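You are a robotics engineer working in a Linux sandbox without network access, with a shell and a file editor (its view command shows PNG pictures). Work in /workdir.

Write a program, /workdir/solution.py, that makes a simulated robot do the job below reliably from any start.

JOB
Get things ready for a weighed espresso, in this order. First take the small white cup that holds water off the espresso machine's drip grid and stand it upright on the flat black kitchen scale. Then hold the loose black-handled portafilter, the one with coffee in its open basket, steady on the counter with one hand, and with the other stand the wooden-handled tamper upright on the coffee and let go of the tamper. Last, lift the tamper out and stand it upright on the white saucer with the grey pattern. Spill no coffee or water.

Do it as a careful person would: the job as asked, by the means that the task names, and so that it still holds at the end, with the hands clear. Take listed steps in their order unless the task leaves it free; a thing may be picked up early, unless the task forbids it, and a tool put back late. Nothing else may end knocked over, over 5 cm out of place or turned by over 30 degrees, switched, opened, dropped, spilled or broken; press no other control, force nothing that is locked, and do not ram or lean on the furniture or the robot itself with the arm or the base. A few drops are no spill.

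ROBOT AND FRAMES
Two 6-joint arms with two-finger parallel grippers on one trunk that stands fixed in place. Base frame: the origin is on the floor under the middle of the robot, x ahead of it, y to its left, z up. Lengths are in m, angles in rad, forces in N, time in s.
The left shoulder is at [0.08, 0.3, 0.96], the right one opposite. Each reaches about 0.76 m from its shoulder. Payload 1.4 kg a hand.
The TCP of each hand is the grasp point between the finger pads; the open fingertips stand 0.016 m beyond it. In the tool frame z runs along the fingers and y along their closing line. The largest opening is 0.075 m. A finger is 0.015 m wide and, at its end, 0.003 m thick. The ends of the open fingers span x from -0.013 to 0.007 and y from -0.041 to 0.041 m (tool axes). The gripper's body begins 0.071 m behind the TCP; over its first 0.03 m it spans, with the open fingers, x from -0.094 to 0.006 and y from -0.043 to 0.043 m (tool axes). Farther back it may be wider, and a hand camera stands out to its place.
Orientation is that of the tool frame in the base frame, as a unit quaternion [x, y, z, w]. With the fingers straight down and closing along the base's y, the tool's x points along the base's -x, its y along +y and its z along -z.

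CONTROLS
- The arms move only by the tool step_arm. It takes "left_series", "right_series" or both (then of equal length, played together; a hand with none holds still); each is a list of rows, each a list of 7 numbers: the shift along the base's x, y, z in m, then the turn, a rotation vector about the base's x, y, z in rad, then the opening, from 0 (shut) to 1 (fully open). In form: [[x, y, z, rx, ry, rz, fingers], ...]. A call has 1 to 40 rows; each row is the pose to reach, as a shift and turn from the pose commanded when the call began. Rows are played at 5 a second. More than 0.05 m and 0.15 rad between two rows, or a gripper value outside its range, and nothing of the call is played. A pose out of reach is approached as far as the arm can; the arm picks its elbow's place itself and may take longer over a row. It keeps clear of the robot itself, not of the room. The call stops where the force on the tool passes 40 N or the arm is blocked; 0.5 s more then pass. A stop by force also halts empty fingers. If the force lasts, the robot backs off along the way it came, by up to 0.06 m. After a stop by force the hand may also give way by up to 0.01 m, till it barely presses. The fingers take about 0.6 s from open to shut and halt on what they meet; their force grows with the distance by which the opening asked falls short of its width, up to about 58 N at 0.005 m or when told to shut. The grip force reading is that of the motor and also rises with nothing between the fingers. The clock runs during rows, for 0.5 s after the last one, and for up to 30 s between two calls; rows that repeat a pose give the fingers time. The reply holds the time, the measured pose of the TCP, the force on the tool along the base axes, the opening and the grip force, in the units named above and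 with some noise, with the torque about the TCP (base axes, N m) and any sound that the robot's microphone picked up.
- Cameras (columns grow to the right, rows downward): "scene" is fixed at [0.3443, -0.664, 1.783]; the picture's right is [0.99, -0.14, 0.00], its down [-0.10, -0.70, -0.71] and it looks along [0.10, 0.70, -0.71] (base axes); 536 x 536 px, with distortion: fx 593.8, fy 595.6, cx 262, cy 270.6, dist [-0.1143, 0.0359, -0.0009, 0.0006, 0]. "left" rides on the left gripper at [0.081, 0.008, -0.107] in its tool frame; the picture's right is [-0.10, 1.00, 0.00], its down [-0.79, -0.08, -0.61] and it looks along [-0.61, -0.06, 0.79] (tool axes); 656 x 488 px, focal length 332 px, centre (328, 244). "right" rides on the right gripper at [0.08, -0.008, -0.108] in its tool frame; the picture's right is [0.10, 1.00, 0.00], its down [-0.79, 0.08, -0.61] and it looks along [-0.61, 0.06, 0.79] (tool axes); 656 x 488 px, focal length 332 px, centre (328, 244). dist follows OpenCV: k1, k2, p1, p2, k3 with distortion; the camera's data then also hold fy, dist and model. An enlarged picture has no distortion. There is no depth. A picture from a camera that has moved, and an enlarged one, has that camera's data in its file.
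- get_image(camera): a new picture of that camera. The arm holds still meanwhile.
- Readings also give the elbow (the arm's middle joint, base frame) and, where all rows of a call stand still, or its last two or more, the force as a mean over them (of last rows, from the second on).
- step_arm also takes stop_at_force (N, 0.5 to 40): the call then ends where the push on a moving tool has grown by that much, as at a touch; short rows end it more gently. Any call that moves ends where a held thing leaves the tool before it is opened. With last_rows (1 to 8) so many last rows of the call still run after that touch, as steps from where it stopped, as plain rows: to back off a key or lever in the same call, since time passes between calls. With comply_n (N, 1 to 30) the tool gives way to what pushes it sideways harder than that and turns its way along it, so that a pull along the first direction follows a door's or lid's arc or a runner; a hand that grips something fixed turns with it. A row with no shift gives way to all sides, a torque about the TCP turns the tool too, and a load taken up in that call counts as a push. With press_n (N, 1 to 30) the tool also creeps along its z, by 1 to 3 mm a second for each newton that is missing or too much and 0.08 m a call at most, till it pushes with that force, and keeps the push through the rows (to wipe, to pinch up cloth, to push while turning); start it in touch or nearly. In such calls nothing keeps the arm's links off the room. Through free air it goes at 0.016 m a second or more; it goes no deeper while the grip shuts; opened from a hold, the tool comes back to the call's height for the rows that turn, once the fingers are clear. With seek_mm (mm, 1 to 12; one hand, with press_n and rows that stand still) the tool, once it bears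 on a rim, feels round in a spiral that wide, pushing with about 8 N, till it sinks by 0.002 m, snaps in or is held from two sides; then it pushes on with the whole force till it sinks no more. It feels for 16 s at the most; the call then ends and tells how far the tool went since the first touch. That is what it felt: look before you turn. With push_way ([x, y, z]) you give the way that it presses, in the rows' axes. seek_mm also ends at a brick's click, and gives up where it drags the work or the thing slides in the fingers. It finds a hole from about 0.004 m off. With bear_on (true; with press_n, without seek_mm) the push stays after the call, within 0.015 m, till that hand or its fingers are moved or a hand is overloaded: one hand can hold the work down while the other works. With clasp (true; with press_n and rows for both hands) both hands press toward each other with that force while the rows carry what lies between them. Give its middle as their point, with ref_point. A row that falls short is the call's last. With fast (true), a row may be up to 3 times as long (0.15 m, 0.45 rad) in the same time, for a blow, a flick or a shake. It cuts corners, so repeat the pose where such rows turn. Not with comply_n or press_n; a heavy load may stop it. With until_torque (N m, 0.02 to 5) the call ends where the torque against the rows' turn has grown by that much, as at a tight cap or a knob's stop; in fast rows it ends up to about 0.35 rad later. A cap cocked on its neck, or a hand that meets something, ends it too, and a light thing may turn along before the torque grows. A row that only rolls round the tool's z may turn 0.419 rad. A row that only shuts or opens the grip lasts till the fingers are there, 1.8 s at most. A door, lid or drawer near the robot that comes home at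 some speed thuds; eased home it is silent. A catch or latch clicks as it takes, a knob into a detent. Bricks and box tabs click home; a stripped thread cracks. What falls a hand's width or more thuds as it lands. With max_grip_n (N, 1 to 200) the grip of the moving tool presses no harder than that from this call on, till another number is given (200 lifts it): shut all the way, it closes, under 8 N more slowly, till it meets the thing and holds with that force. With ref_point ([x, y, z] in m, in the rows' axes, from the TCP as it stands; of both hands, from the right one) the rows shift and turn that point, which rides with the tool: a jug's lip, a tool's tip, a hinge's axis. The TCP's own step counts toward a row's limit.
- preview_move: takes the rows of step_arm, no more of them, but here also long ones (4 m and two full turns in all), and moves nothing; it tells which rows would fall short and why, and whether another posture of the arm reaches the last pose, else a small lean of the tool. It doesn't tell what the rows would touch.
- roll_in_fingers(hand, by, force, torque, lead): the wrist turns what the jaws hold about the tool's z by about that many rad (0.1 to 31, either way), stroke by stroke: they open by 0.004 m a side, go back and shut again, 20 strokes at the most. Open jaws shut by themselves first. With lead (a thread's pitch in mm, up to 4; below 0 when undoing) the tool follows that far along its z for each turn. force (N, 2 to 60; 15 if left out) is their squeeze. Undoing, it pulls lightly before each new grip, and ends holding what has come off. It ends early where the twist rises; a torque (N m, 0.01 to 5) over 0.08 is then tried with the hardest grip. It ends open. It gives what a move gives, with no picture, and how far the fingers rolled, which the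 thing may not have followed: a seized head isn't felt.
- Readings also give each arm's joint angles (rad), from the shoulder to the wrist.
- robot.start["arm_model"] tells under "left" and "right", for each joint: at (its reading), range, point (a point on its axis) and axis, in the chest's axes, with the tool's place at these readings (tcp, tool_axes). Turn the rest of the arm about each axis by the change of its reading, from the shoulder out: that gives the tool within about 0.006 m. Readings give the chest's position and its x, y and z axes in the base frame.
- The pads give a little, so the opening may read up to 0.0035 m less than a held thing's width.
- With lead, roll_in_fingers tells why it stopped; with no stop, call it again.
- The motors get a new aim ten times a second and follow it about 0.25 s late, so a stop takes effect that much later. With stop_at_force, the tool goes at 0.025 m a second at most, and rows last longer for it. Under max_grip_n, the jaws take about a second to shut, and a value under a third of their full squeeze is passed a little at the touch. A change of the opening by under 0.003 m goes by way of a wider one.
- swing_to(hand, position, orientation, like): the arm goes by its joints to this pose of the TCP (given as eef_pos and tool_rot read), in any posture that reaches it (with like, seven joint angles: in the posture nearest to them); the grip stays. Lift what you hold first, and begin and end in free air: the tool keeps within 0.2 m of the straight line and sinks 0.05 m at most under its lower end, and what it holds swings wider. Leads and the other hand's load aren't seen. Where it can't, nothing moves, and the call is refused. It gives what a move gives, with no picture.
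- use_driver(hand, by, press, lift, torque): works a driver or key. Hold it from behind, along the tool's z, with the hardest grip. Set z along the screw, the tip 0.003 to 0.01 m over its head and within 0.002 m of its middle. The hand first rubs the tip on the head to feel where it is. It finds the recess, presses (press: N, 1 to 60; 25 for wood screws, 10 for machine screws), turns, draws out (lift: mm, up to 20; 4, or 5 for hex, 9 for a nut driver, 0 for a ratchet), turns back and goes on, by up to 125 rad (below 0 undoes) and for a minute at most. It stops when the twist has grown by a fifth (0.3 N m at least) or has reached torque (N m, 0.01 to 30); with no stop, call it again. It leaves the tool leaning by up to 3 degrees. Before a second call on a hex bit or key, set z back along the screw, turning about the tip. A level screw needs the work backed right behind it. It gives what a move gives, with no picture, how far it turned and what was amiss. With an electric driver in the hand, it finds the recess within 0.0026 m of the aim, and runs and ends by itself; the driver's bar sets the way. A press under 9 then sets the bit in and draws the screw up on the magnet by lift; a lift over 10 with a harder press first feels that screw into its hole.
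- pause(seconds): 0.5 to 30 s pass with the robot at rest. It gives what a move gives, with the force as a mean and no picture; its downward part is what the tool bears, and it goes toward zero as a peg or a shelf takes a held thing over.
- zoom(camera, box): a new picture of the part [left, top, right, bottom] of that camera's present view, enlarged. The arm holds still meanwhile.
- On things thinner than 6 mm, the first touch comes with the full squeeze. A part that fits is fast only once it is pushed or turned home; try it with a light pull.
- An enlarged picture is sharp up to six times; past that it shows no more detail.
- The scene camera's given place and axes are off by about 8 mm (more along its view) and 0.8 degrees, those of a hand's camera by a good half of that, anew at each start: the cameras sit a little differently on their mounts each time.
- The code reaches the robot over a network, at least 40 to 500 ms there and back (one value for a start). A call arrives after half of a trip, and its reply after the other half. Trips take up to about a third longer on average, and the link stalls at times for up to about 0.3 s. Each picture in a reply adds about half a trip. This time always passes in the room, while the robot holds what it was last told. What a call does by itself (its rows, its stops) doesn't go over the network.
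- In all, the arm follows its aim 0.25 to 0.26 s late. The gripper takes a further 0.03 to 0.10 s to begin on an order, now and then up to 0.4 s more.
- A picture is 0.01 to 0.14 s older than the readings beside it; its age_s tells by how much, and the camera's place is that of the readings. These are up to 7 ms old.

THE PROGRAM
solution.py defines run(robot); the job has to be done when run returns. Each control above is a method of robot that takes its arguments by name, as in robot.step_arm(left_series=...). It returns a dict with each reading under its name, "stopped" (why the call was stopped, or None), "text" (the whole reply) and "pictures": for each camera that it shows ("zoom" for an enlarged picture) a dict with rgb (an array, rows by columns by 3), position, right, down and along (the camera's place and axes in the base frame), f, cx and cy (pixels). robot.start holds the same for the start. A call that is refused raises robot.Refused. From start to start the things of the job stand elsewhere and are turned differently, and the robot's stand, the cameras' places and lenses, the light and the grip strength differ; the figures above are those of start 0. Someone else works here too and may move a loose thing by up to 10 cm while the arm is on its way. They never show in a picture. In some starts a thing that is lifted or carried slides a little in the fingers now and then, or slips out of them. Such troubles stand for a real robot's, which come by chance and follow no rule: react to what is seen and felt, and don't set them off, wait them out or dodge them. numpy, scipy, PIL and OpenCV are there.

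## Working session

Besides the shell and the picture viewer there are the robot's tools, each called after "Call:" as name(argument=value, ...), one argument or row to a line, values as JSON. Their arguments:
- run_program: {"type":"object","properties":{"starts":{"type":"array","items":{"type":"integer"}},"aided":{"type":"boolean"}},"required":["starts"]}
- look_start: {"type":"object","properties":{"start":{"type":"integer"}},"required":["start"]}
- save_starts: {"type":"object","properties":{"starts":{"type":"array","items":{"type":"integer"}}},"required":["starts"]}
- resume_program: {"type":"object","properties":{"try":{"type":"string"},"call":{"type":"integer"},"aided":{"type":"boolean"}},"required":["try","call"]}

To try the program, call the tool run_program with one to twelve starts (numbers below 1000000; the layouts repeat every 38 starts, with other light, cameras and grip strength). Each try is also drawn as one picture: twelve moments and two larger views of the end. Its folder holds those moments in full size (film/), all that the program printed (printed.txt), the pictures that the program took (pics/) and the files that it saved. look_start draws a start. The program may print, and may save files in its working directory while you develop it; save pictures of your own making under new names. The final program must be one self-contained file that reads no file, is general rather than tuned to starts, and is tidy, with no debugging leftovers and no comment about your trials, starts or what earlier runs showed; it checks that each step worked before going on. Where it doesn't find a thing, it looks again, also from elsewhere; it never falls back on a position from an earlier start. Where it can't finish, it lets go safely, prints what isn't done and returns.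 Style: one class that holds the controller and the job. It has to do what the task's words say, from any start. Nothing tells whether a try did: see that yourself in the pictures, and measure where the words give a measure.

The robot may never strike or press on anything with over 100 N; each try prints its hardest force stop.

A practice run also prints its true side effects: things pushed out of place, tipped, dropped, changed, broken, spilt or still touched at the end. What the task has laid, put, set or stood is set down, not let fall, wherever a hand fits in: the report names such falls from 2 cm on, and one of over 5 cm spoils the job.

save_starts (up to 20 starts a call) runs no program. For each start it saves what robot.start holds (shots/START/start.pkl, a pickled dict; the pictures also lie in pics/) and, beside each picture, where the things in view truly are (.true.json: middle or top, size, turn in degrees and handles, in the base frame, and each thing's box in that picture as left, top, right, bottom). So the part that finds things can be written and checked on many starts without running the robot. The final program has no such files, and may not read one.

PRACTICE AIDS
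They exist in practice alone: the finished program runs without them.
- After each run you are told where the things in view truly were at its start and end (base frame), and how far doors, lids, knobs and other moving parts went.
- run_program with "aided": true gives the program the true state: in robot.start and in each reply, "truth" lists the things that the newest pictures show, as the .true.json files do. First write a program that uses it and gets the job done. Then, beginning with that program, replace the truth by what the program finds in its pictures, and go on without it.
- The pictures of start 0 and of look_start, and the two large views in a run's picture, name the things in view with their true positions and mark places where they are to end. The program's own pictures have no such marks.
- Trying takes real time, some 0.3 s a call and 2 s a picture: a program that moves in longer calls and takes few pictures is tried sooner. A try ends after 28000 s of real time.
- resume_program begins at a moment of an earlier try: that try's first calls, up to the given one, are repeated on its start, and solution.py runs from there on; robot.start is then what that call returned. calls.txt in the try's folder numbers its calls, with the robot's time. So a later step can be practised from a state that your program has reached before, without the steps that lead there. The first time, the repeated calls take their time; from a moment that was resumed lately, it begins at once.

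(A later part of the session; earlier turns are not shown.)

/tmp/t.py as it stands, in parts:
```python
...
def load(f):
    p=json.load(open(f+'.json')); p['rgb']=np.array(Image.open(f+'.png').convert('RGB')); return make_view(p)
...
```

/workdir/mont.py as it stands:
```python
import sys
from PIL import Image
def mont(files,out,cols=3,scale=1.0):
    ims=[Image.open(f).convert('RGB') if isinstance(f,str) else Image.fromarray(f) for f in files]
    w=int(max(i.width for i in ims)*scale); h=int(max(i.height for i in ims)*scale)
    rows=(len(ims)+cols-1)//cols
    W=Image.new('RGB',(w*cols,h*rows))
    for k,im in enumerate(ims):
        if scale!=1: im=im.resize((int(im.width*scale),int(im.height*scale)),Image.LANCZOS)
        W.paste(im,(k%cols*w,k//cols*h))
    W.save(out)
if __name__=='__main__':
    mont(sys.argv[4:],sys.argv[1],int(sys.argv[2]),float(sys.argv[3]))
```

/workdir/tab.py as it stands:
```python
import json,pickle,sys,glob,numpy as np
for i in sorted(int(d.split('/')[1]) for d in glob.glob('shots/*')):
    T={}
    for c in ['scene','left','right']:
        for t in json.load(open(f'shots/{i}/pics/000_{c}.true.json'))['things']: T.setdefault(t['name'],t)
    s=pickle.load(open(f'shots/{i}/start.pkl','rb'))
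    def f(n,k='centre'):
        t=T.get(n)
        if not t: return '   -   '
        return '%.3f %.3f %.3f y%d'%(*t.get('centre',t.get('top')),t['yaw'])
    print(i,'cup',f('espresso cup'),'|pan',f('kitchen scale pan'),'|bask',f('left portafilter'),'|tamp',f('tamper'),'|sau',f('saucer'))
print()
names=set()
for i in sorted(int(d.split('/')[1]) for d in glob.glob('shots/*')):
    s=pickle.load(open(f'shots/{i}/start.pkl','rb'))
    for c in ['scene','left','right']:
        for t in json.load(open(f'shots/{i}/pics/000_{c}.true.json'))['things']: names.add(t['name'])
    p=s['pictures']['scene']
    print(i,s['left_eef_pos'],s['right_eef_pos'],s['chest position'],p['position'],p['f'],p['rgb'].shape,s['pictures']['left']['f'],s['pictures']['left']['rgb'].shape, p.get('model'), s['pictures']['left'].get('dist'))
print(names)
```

```bash
cd /workdir; python3 tab.py; cat shots/0/pics/000_scene.true.json | head -c 5000
```

```text
0 cup 0.772 0.237 1.032 y-98 |pan 0.478 0.280 0.923 y-90 |bask 0.510 -0.002 0.955 y92 |tamp 0.452 0.105 0.948 y127 |sau 0.446 -0.167 0.913 y158
1 cup 0.772 -0.063 1.032 y-98 |pan 0.478 -0.020 0.923 y-90 |bask 0.481 -0.300 0.955 y-90 |tamp 0.492 -0.176 0.948 y-92 |sau 0.432 -0.456 0.913 y-101
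2 cup 0.772 0.337 1.032 y-98 |pan 0.478 0.380 0.923 y-90 |bask 0.511 0.138 0.955 y3 |tamp 0.398 0.234 0.948 y-61 |sau 0.448 -0.158 0.913 y23
3 cup 0.772 0.337 1.032 y-98 |pan 0.478 0.380 0.923 y-90 |bask 0.481 0.100 0.955 y-90 |tamp 0.487 0.246 0.948 y-94 |sau 0.469 -0.143 0.913 y84
4 cup 0.772 0.137 1.032 y-98 |pan 0.478 0.180 0.923 y-90 |bask 0.481 -0.100 0.955 y-90 |tamp 0.437 0.005 0.948 y10 |sau 0.369 -0.224 0.913 y-4
5 cup 0.772 0.137 1.032 y-98 |pan 0.478 0.180 0.923 y-90 |bask 0.518 -0.105 0.955 y-92 |tamp 0.346 0.039 0.948 y71 |sau 0.528 -0.325 0.913 y20
6 cup 0.772 0.137 1.032 y-98 |pan 0.478 0.180 0.923 y-90 |bask 0.418 -0.116 0.955 y92 |tamp 0.539 -0.013 0.948 y-14 |sau 0.508 -0.272 0.913 y-76
7 cup 0.772 0.337 1.032 y-98 |pan 0.478 0.380 0.923 y-90 |bask 0.481 0.100 0.955 y-90 |tamp 0.359 0.194 0.948 y9 |sau 0.502 -0.039 0.913 y-107
8 cup 0.772 0.137 1.032 y-98 |pan 0.478 0.180 0.923 y-90 |bask 0.399 -0.179 0.955 y110 |tamp 0.469 -0.016 0.948 y151 |sau 0.395 -0.347 0.913 y10
9 cup 0.772 0.337 1.032 y-98 |pan 0.478 0.380 0.923 y-90 |bask 0.481 0.100 0.955 y-90 |tamp 0.379 0.192 0.948 y174 |sau 0.532 -0.091 0.913 y140
10 cup 0.772 0.237 1.032 y-98 |pan 0.478 0.280 0.923 y-90 |bask 0.514 -0.011 0.955 y-98 |tamp 0.406 0.141 0.948 y-79 |sau 0.531 -0.151 0.913 y-163
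11 cup 0.772 0.137 1.032 y-98 |pan 0.478 0.180 0.923 y-90 |bask 0.481 -0.100 0.955 y-90 |tamp 0.425 0.025 0.948 y-132 |sau 0.557 -0.284 0.913 y31
12 cup 0.772 -0.063 1.032 y-98 |pan 0.478 -0.020 0.923 y-90 |bask 0.523 -0.264 0.955 y0 |tamp 0.504 -0.157 0.948 y-8 |sau 0.384 -0.507 0.913 y125
13 cup 0.772 0.337 1.032 y-98 |pan 0.478 0.380 0.923 y-90 |bask 0.481 0.100 0.955 y-90 |tamp 0.381 0.243 0.948 y70 |sau 0.528 -0.080 0.913 y145
14 cup 0.772 0.237 1.032 y-98 |pan 0.478 0.280 0.923 y-90 |bask 0.494 -0.024 0.955 y93 |tamp 0.353 0.107 0.948 y-54 |sau 0.534 -0.227 0.913 y-36
15 cup 0.772 0.237 1.032 y-98 |pan 0.478 0.280 0.923 y-90 |bask 0.449 -0.052 0.955 y97 |tamp 0.340 0.121 0.948 y47 |sau 0.386 -0.199 0.913 y40
16 cup 0.772 0.237 1.032 y-98 |pan 0.478 0.280 0.923 y-90 |bask 0.538 0.018 0.955 y-82 |tamp 0.483 0.124 0.948 y-170 |sau 0.370 -0.243 0.913 y155
17 cup 0.772 -0.363 1.032 y-98 |pan 0.478 -0.320 0.923 y-90 |bask 0.369 -0.671 0.955 y86 |tamp 0.339 -0.506 0.948 y97 |sau 0.443 -0.865 0.913 y79
18 cup 0.772 0.237 1.032 y-98 |pan 0.478 0.280 0.923 y-90 |bask 0.509 -0.044 0.955 y98 |tamp 0.386 0.138 0.948 y74 |sau 0.422 -0.194 0.913 y-102
19 cup 0.772 0.337 1.032 y-98 |pan 0.478 0.380 0.923 y-90 |bask 0.503 0.117 0.955 y84 |tamp 0.354 0.120 0.948 y-127 |sau 0.409 -0.050 0.913 y173
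20 cup 0.772 0.137 1.032 y-98 |pan 0.478 0.180 0.923 y-90 |bask 0.536 -0.110 0.955 y-90 |tamp 0.483 0.007 0.948 y-169 |sau 0.365 -0.240 0.913 y89
21 cup 0.772 0.137 1.032 y-98 |pan 0.478 0.180 0.923 y-90 |bask 0.548 -0.111 0.955 y-58 |tamp 0.437 -0.003 0.948 y118 |sau 0.521 -0.356 0.913 y-98
22 cup 0.772 0.137 1.032 y-98 |pan 0.478 0.180 0.923 y-90 |bask 0.444 -0.105 0.955 y85 |tamp 0.440 0.050 0.948 y95 |sau 0.448 -0.388 0.913 y123
23 cup 0.772 0.337 1.032 y-98 |pan 0.478 0.380 0.923 y-90 |bask 0.492 0.008 0.955 y94 |tamp 0.488 0.177 0.948 y88 |sau 0.438 -0.178 0.913 y18
24 cup 0.772 0.337 1.032 y-98 |pan 0.478 0.380 0.923 y-90 |bask 0.481 0.100 0.955 y-90 |tamp 0.495 0.224 0.948 y-63 |sau 0.536 -0.065 0.913 y-174
25 cup 0.772 0.337 1.032 y-98 |pan 0.478 0.380 0.923 y-90 |bask 0.480 0.077 0.955 y-91 |tamp 0.510 0.205 0.948 y-99 |sau 0.492 -0.052 0.913 y94
26 cup 0.772 0.237 1.032 y-98 |pan 0.478 0.280 0.923 y-90 |bask 0.540 -0.008 0.955 y-90 |tamp 0.386 0.116 0.948 y79 |sau 0.537 -0.181 0.913 y25
27 cup 0.772 0.237 1.032 y-98 |pan 0.478 0.280 0.923 y-90 |bask 0.428 -0.036 0.955 y106 |tamp 0.416 0.143 0.948 y179 |sau 0.541 -0.245 0.913 y-52
28 cup 0.772 0.187 1.032 y-98 |pan 0.478 0.230 0.923 y-90 |bask 0.529 -0.052 0.955 y-84 |tamp 0.490 0.054 0.948 y110 |sau 0.483 -0.316 0.913 y113
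29 cup 0.772 -0.063 1.032 y-98 |pan 0.478 -0.020 0.923 y-90 |bask 0.386 -0.303 0.955 y74 |tamp 0.413 -0.198 0.948 y-129 |sau 0.454 -0.474 0.913 y93
30 cup 0.772 0.137 1.032 y-98 |pan 0.478 0.180 0.923 y-90 |bask 0.503 -0.093 0.955 y86 |tamp 0.394 -0.092 0.948 y35 |sau 0.462 -0.231 0.913 y-174
31 cup 0.772 0.337 1.032 y-98 |pan 0.478 0.380 0.923 y-90 |bask 0.481 0.100 0.955 y-90 |tamp 0.402 0.232 0.948 y31 |sau 0.427 -0.153 0.913 y-44
32 cup 0.772 0.337 1.032 y-98 |pan 0.478 0.380 0.923 y-90 |bask 0.548 0.076 0.955 y-96 |tamp 0.421 0.240 0.948 y169 |sau 0.417 -0.098 0.913 y-36
33 cup 0.822 0.187 1.032 y-98 |pan 0.528 0.230 0.923 y-90 |bask 0.541 -0.096 0.955 y103 |tamp 0.444 0.081 0.948 y-132 |sau 0.528 -0.241 0.913 y98
34 cup 0.772 0.137 1.032 y-98 |pan 0.478 0.180 0.923 y-90 |bask 0.481 -0.100 0.955 y-90 |tamp 0.350 0.004 0.948 y-47 |sau 0.485 -0.362 0.913 y66
35 cup 0.772 0.237 1.032 y-98 |pan 0.478 0.280 0.923 y-90 |bask 0.487 -0.020 0.955 y-95 |tamp 0.400 0.142 0.948 y-112 |sau 0.422 -0.263 0.913 y48
36 cup 0.772 -0.163 1.032 y-98 |pan 0.478 -0.120 0.923 y-90 |bask 0.480 -0.386 0.955 y80 |tamp 0.370 -0.283 0.948 y-19 |sau 0.525 -0.556 0.913 y-110
37 cup 0.772 0.337 1.032 y-98 |pan 0.478 0.380 0.923 y-90 |bask 0.539 0.074 0.955 y-68 |tamp 0.526 0.238 0.948 y-170 |sau 0.458 -0.128 0.913 y-141

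0 [0.3138, 0.3018, 1.033] [0.2363, -0.4633, 1.0346] [0.0001, 0.0001, 0.9599] [ 0.3443 -0.664   1.783 ] 593.8 (536, 536, 3) 332.1 (488, 656, 3) radial None
1 [0.3028, 0.3001, 1.033] [0.2363, -0.4642, 1.0344] [-0.0001, 0.0, 0.96] [ 0.9743 -0.376   1.8271] 535.5 (536, 536, 3) 332.1 (488, 656, 3) radial None
2 [0.305, 0.2997, 1.0328] [0.2403, -0.4636, 1.0346] [-0.0, -0.0, 0.96] [ 0.2339 -0.494   1.8802] 533.6 (536, 536, 3) 332.1 (488, 656, 3) radial None
3 [0.3064, 0.2996, 1.0335] [0.2367, -0.4624, 1.0345] [-0.0, 0.0001, 0.96] [0.9901 0.6038 1.7141] 559.2 (536, 536, 3) 332.1 (488, 656, 3) radial None
4 [0.3061, 0.3028, 1.033] [0.237, -0.4622, 1.0346] [-0.0002, -0.0001, 0.96] [0.7626 0.3688 1.8098] 498.3 (536, 536, 3) 332.1 (488, 656, 3) radial None
5 [0.3033, 0.3023, 1.0332] [0.2369, -0.4624, 1.0347] [0.0, -0.0001, 0.96] [ 0.0512 -0.5406  1.7432] 411.2 (536, 536, 3) 332.1 (488, 656, 3) radial None
6 [0.3062, 0.3024, 1.0331] [0.2366, -0.4631, 1.0348] [0.0, 0.0002, 0.96] [ 0.0698 -0.8805  1.9682] 602.6 (536, 536, 3) 332.1 (488, 656, 3) radial None
7 [0.3055, 0.3004, 1.0337] [0.2369, -0.4629, 1.0347] [-0.0001, 0.0002, 0.96] [1.0892 0.1299 1.8095] 601.5 (536, 536, 3) 332.1 (488, 656, 3) radial None
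8 [0.3053, 0.3006, 1.0329] [0.2379, -0.4608, 1.0337] [0.0002, 0.0, 0.9599] [0.457  0.521  1.7616] 437.6 (536, 536, 3) 332.1 (488, 656, 3) radial None
9 [0.3055, 0.3003, 1.0331] [0.2359, -0.4617, 1.0337] [0.0, 0.0, 0.9599] [ 0.3666 -0.576   1.8697] 609.5 (536, 536, 3) 332.1 (488, 656, 3) radial None
10 [0.3028, 0.3001, 1.0326] [0.2368, -0.4621, 1.0347] [-0.0001, -0.0002, 0.9601] [0.5252 0.7433 1.5598] 439.8 (536, 536, 3) 332.1 (488, 656, 3) radial None
11 [0.3065, 0.3003, 1.033] [0.2371, -0.4637, 1.0346] [0.0, 0.0001, 0.96] [ 0.1881 -1.0398  1.8399] 648.1 (536, 536, 3) 332.1 (488, 656, 3) radial None
12 [0.3061, 0.2996, 1.0334] [0.2367, -0.4636, 1.0347] [0.0001, -0.0001, 0.9601] [ 0.1279 -0.6557  1.7824] 474.7 (536, 536, 3) 332.1 (488, 656, 3) radial None
13 [0.3054, 0.3026, 1.0337] [0.2363, -0.4592, 1.034] [0.0001, 0.0001, 0.9602] [0.9088 0.4904 1.8081] 525.0 (536, 536, 3) 332.1 (488, 656, 3) radial None
14 [0.3061, 0.3026, 1.0334] [0.2368, -0.4625, 1.0345] [0.0002, -0.0001, 0.9601] [ 0.4861 -0.7867  1.6489] 577.0 (536, 536, 3) 332.1 (488, 656, 3) radial None
15 [0.3066, 0.3007, 1.0332] [0.238, -0.4614, 1.0341] [0.0001, 0.0002, 0.96] [ 0.4202 -0.7713  1.6706] 524.0 (536, 536, 3) 332.1 (488, 656, 3) radial None
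16 [0.3057, 0.3004, 1.0331] [0.236, -0.4591, 1.0336] [-0.0001, 0.0001, 0.9599] [ 0.0844 -0.5305  1.7842] 387.9 (536, 536, 3) 332.1 (488, 656, 3) radial None
17 [0.3066, 0.3022, 1.0328] [0.2368, -0.4643, 1.0344] [-0.0002, 0.0, 0.9601] [ 1.1099 -0.569   1.9632] 503.9 (536, 536, 3) 332.1 (488, 656, 3) radial None
18 [0.306, 0.2979, 1.0329] [0.2361, -0.4633, 1.0343] [0.0, 0.0001, 0.96] [ 1.0889 -0.0458  1.7807] 539.9 (536, 536, 3) 332.1 (488, 656, 3) radial None
19 [0.3063, 0.2999, 1.0334] [0.2368, -0.4625, 1.0346] [0.0001, 0.0, 0.9601] [ 0.459  -0.8487  1.552 ] 636.5 (536, 536, 3) 332.1 (488, 656, 3) radial None
20 [0.306, 0.3002, 1.0332] [0.2367, -0.4637, 1.0349] [-0.0001, -0.0001, 0.9599] [ 0.5154 -0.8085  1.5942] 606.5 (536, 536, 3) 332.1 (488, 656, 3) radial None
21 [0.3058, 0.2999, 1.0331] [0.2373, -0.4633, 1.0345] [-0.0001, -0.0001, 0.9601] [ 0.1148 -0.5982  1.7352] 418.3 (536, 536, 3) 332.1 (488, 656, 3) radial None
22 [0.3065, 0.3021, 1.0332] [0.2369, -0.4612, 1.0337] [0.0, -0.0, 0.96] [ 0.4848 -0.9629  2.0028] 648.1 (536, 536, 3) 332.1 (488, 656, 3) radial None
23 [0.3057, 0.3004, 1.0328] [0.2376, -0.4626, 1.0347] [0.0001, -0.0001, 0.9599] [ 0.4552 -0.7402  1.7254] 579.7 (536, 536, 3) 332.1 (488, 656, 3) radial None
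24 [0.3054, 0.299, 1.0333] [0.2377, -0.4614, 1.0343] [-0.0001, -0.0001, 0.96] [0.689  0.6033 1.854 ] 545.7 (536, 536, 3) 332.1 (488, 656, 3) radial None
25 [0.3066, 0.3005, 1.0301] [0.2414, -0.4668, 1.0343] [0.0001, 0.0, 0.9601] [ 0.2303 -0.6737  1.7475] 648.1 (536, 536, 3) 332.1 (488, 656, 3) radial None
26 [0.3088, 0.2999, 1.0331] [0.2366, -0.4627, 1.0345] [-0.0, 0.0, 0.96] [0.8283 0.4324 1.7924] 522.6 (536, 536, 3) 332.1 (488, 656, 3) radial None
27 [0.3058, 0.3014, 1.0334] [0.2393, -0.4627, 1.0348] [0.0, 0.0002, 0.9601] [1.0102 0.2167 1.8066] 513.1 (536, 536, 3) 332.1 (488, 656, 3) radial None
28 [0.3055, 0.302, 1.0329] [0.2369, -0.4629, 1.0344] [-0.0001, 0.0001, 0.96] [0.519  0.9431 1.8536] 648.1 (536, 536, 3) 332.1 (488, 656, 3) radial None
29 [0.3061, 0.3014, 1.0322] [0.2369, -0.464, 1.0346] [-0.0001, 0.0001, 0.96] [0.4753 0.4527 1.7979] 500.3 (536, 536, 3) 332.1 (488, 656, 3) radial None
30 [0.3032, 0.2999, 1.0327] [0.2366, -0.4626, 1.0342] [0.0001, 0.0, 0.9601] [0.5164 0.4478 1.8202] 455.9 (536, 536, 3) 332.1 (488, 656, 3) radial None
31 [0.3053, 0.2979, 1.0328] [0.2378, -0.461, 1.0337] [-0.0001, -0.0, 0.96] [0.8685 0.5851 1.7633] 494.4 (536, 536, 3) 332.1 (488, 656, 3) radial None
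32 [0.3057, 0.2982, 1.0332] [0.2402, -0.4656, 1.0348] [-0.0003, -0.0, 0.96] [0.9003 0.7421 2.1028] 648.1 (536, 536, 3) 332.1 (488, 656, 3) radial None
33 [0.3065, 0.3001, 0.8843] [0.3031, -0.3023, 0.8845] [0.0, -0.0001, 0.9601] [0.6942 0.6885 1.6167] 516.7 (536, 536, 3) 332.1 (488, 656, 3) radial None
34 [0.3068, 0.2979, 1.0331] [0.2369, -0.4625, 1.0345] [-0.0001, -0.0001, 0.96] [0.723  0.4316 1.7683] 512.7 (536, 536, 3) 332.1 (488, 656, 3) radial None
35 [0.3054, 0.3003, 1.0327] [0.2358, -0.46, 1.0339] [0.0, -0.0, 0.96] [0.8977 0.3479 1.8163] 473.5 (536, 536, 3) 332.1 (488, 656, 3) radial None
36 [0.3058, 0.2982, 1.0335] [0.2364, -0.4627, 1.0346] [0.0, 0.0, 0.9599] [ 0.4573 -0.8218  1.7911] 498.3 (536, 536, 3) 332.1 (488, 656, 3) radial None
37 [0.3058, 0.2981, 1.033] [0.2377, -0.4608, 1.0339] [0.0002, -0.0, 0.9599] [0.4318 0.6116 1.8563] 465.4 (536, 536, 3) 332.1 (488, 656, 3) radial None
{'paper cup', 'kitchen scale', 'wooden tray', 'dry rag', 'grinder brush', 'tea towel', 'portafilter', 'top barista drawers barista drawer', 'kitchen scale pan', 'steel milk jug', 'cleaning cupboard door', 'saucer', 'kitchen scale tare button', 'tamper', 'espresso cup', 'dosing cup', 'left portafilter'}
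{"time_s": 0.0, "things": [{"name": "espresso cup", "centre": [0.772, 0.237, 1.032], "size": [0.084, 0.063, 0.053], "yaw": -98.0, "tilt": 0, "foot_top_z": [1.005, 1.058], "box": [395, 173, 427, 205]}, {"name": "kitchen scale pan", "top": [0.478, 0.28, 0.923], "size": [0.146, 0.14], "yaw": -90.0}, {"name": "portafilter", "centre": [0.581, 0.0, 0.938], "size": [0.085, 0.211, 0.073], "yaw": 92.0, "tilt": 2, "foot_top_z": [0.899, 0.978], "handles": [[0.617, 0.001, 0.934]], "box": [286, 300, 397, 349]}, {"name": "tamper", "centre": [0.452, 0.105, 0.948], "size": [0.057, 0.057, 0.086], "yaw": 127.0, "tilt": 0, "foot_top_z": [0.905, 0.991], "box": [251, 265, 280, 311]}, {"name": "left portafilter", "top": [0.51, -0.002, 0.955], "size": [0.042, 0.042], "yaw": 92.0}, {"name": "saucer", "centre": [0.446, -0.167, 0.913], "size": [0.12, 0.118, 0.016], "yaw": 158.0, "tilt": 0, "foot_top_z": [0.905, 0.921], "box": [249, 385, 321, 449]}, {"name": "kitchen scale tare button", "centre": [0.374, 0.225, 0.924], "handles": [[0.374, 0.225, 0.926]], "moves": "slides", "axis": [0.0, 0.0, -1.0], "now": -0.0, "shut_open": [0.0, 0.002], "box": [217, 252, 225, 259]}, {"name": "kitchen scale", "centre": [0.46, 0.28, 0.914], "size": [0.17, 0.22, 0.018], "yaw": -90.0, "tilt": 0, "foot_top_z": [0.905, 0.923], "box": [206, 206, 313, 268]}, {"name": "steel milk jug", "centre": [0.598, -0.43, 0.96], "size": [0.125, 0.086, 0.11], "yaw": -95.0, "tilt": 0, "foot_top_z": [0.905, 1.015], "handles": [[0.593, -0.491, 0.975]], "box": [386, 493, 459, 550]}, {"name": "dry rag", "centre": [0.668, 0.131, 0.917], "corners": [[0.729, 0.077, 0.909], [0.728, 0.196, 0.916], [0.591, 0.169, 0.915], [0.616, 0.067, 0.932]], "top_z": 0.939, "own_corners": [[0.611, 0.19, 0.908], [0.607, 0.18, 0.914], [0.591, 0.169, 0.915], [0.612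, 0.189, 0.924]], "lies_open": 0.29, "box": [327, 248, 406, 304]}]}
```

```bash
cd /workdir; python3 mont.py /tmp/a.png 3 1 start0/pics/000_scene.png shots/0/pics/000_left.png shots/0/pics/000_right.png; python3 mont.py /tmp/b.png 4 0.8 $(for i in 1 2 3 5 7 8 10 17 19 29 33 36; do echo shots/$i/pics/000_scene.png; done)
```

```text
(no output)
```

View /tmp/a.png

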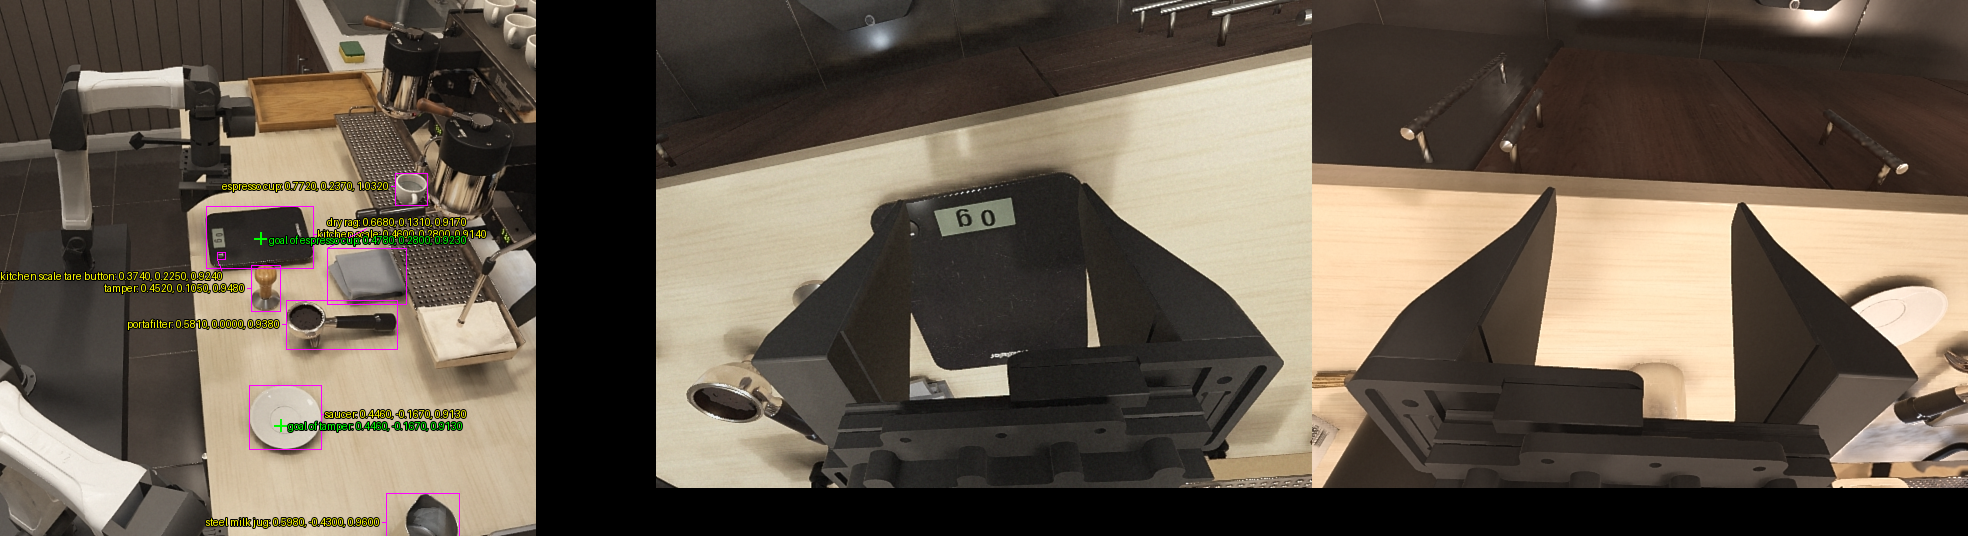

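View /tmp/b.png

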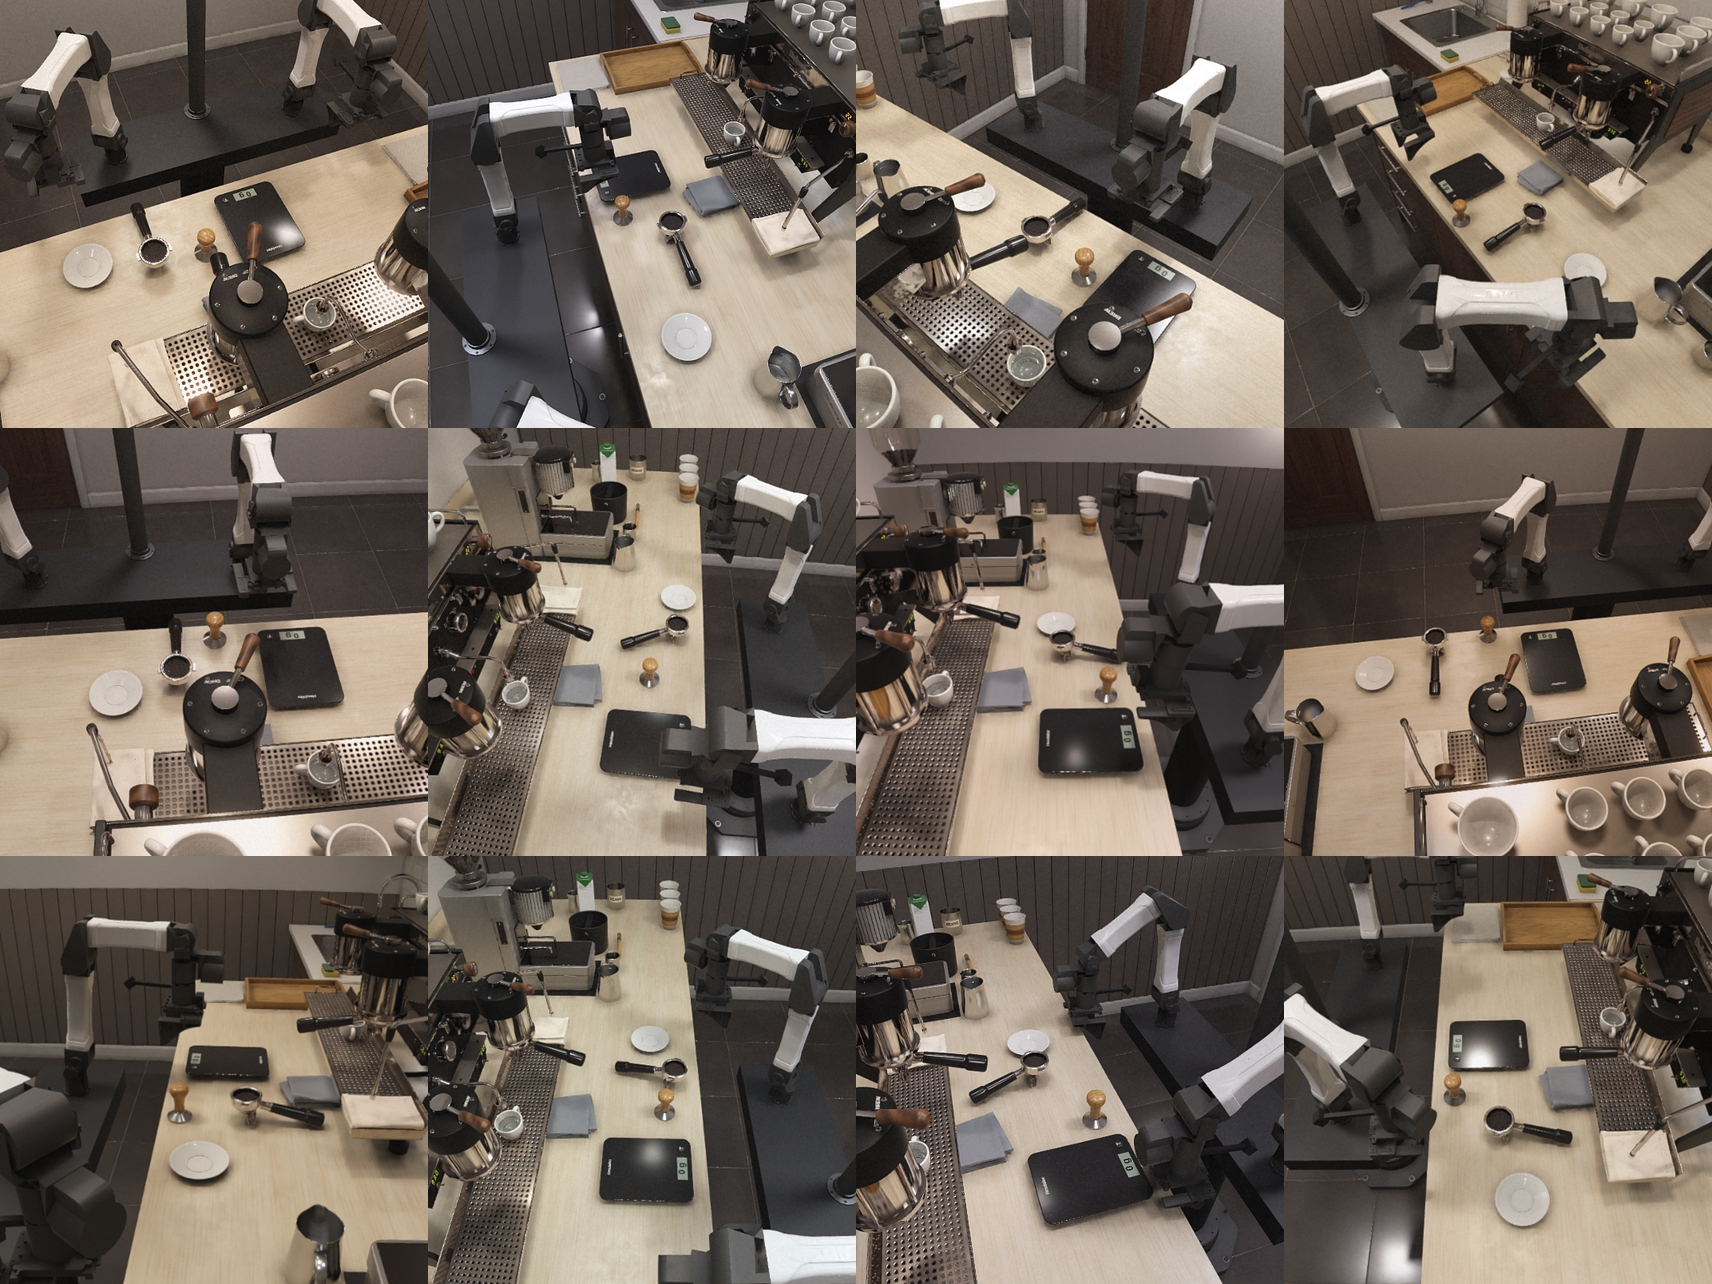

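```bash
cd /workdir; ls runs/004_start0/pics runs/004_start5/pics runs/004_start10/pics | grep png | tr '\n' ' '; python3 - <<'E'
import pickle
for f in ['005_start0','006_start0','007_start0','008_start10','008_start35']:
    R=pickle.load(open(f'runs/{f}/rec.pkl','rb'))
    print(f,[(i,r['tag'],r['cam'][0],'z' if r['box'] is not None else '') for i,r in enumerate(R)])
E
python3 mont.py /tmp/a.png 6 0.5 runs/004_start{0,5,10}/pics/*zoom.png
```

```text
000_left.png 000_right.png 000_scene.png 001_zoom.png 002_zoom.png 003_zoom.png 004_zoom.png 005_left.png 000_left.png 000_right.png 000_scene.png 001_zoom.png 002_zoom.png 003_zoom.png 004_zoom.png 005_left.png 000_left.png 000_right.png 000_scene.png 001_zoom.png 002_zoom.png 003_zoom.png 004_zoom.png 005_left.png 005_start0 [(0, '', 'l', ''), (1, '', 's', ''), (2, '', 'l', ''), (3, '', 's', ''), (4, '', 'l', ''), (5, '', 's', ''), (6, '', 'l', ''), (7, '', 's', ''), (8, '', 'l', ''), (9, '', 's', ''), (10, '', 'l', ''), (11, '', 's', '')]
006_start0 [(0, 'tamper side', 'l', ''), (1, 'tamper side', 'l', 'z'), (2, 'pf top', 'l', ''), (3, 'pf top', 'l', 'z'), (4, 'pf top', 'l', 'z'), (5, 'cup side', 'l', ''), (6, 'cup side', 'l', 'z'), (7, 'hand', 's', 'z'), (8, 'saucer', 'r', ''), (9, 'saucer', 'r', 'z'), (10, 'pf side', 'r', ''), (11, 'pf side', 'r', 'z'), (12, 'pf side', 'r', 'z'), (13, 'hand', 's', 'z')]
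007_start0 [(0, 'hand', 's', 'z'), (1, 'hand', 's', 'z'), (2, 'hand', 's', 'z'), (3, 'cup', 'l', ''), (4, 'cup', 'l', 'z'), (5, 'cup', 'l', ''), (6, 'cup', 'l', 'z'), (7, 'fingers', 'l', ''), (8, 'fingers', 'l', ''), (9, 'fingers', 'l', ''), (10, 'fingers', 'l', '')]Traceback (most recent call last):
  File "<stdin>", line 4, in <module>
KeyError: 'cam'
```

View /tmp/a.png

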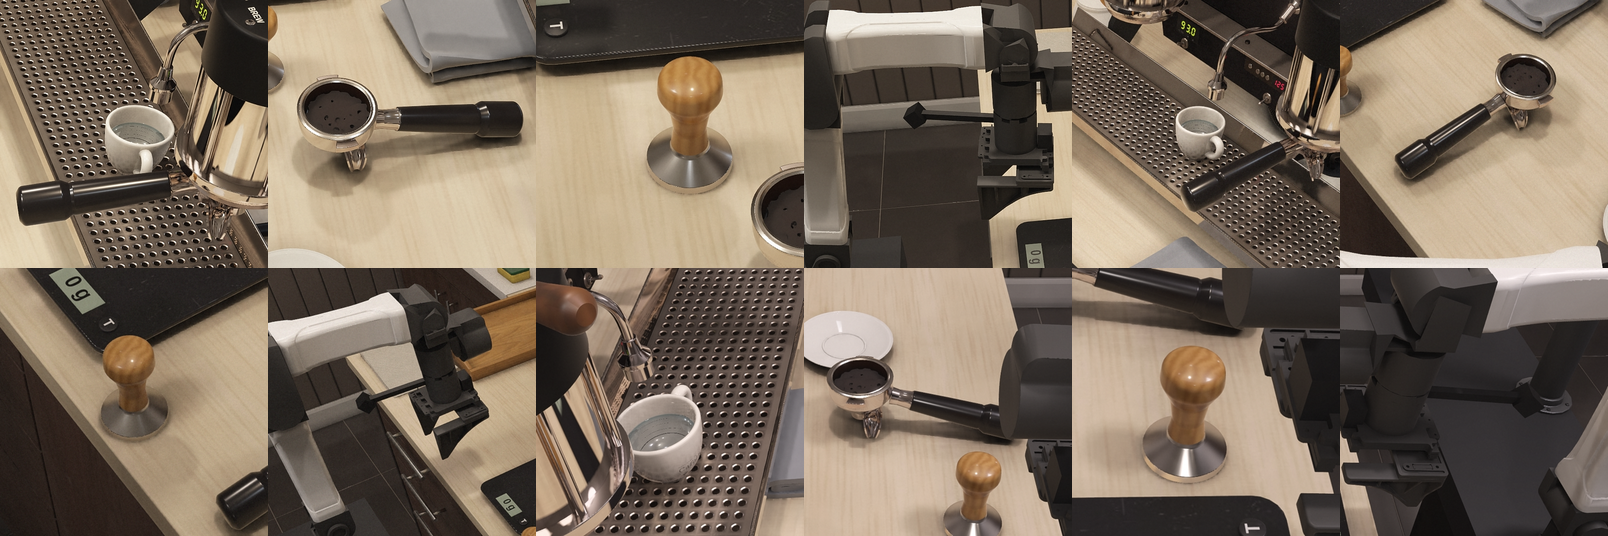

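```bash
cd /workdir; python3 - <<'E'
import pickle,sys
sys.path.insert(0,'.')
from mont import mont
R=pickle.load(open('runs/006_start0/rec.pkl','rb'));R7=pickle.load(open('runs/007_start0/rec.pkl','rb'))
mont([R[i]['pic']['rgb'] for i in (2,3,10,11,12)]+[R7[i]['pic']['rgb'] for i in (3,4,5,6)],'/tmp/a.png',3,.9)
E
```

```text
(no output)
```

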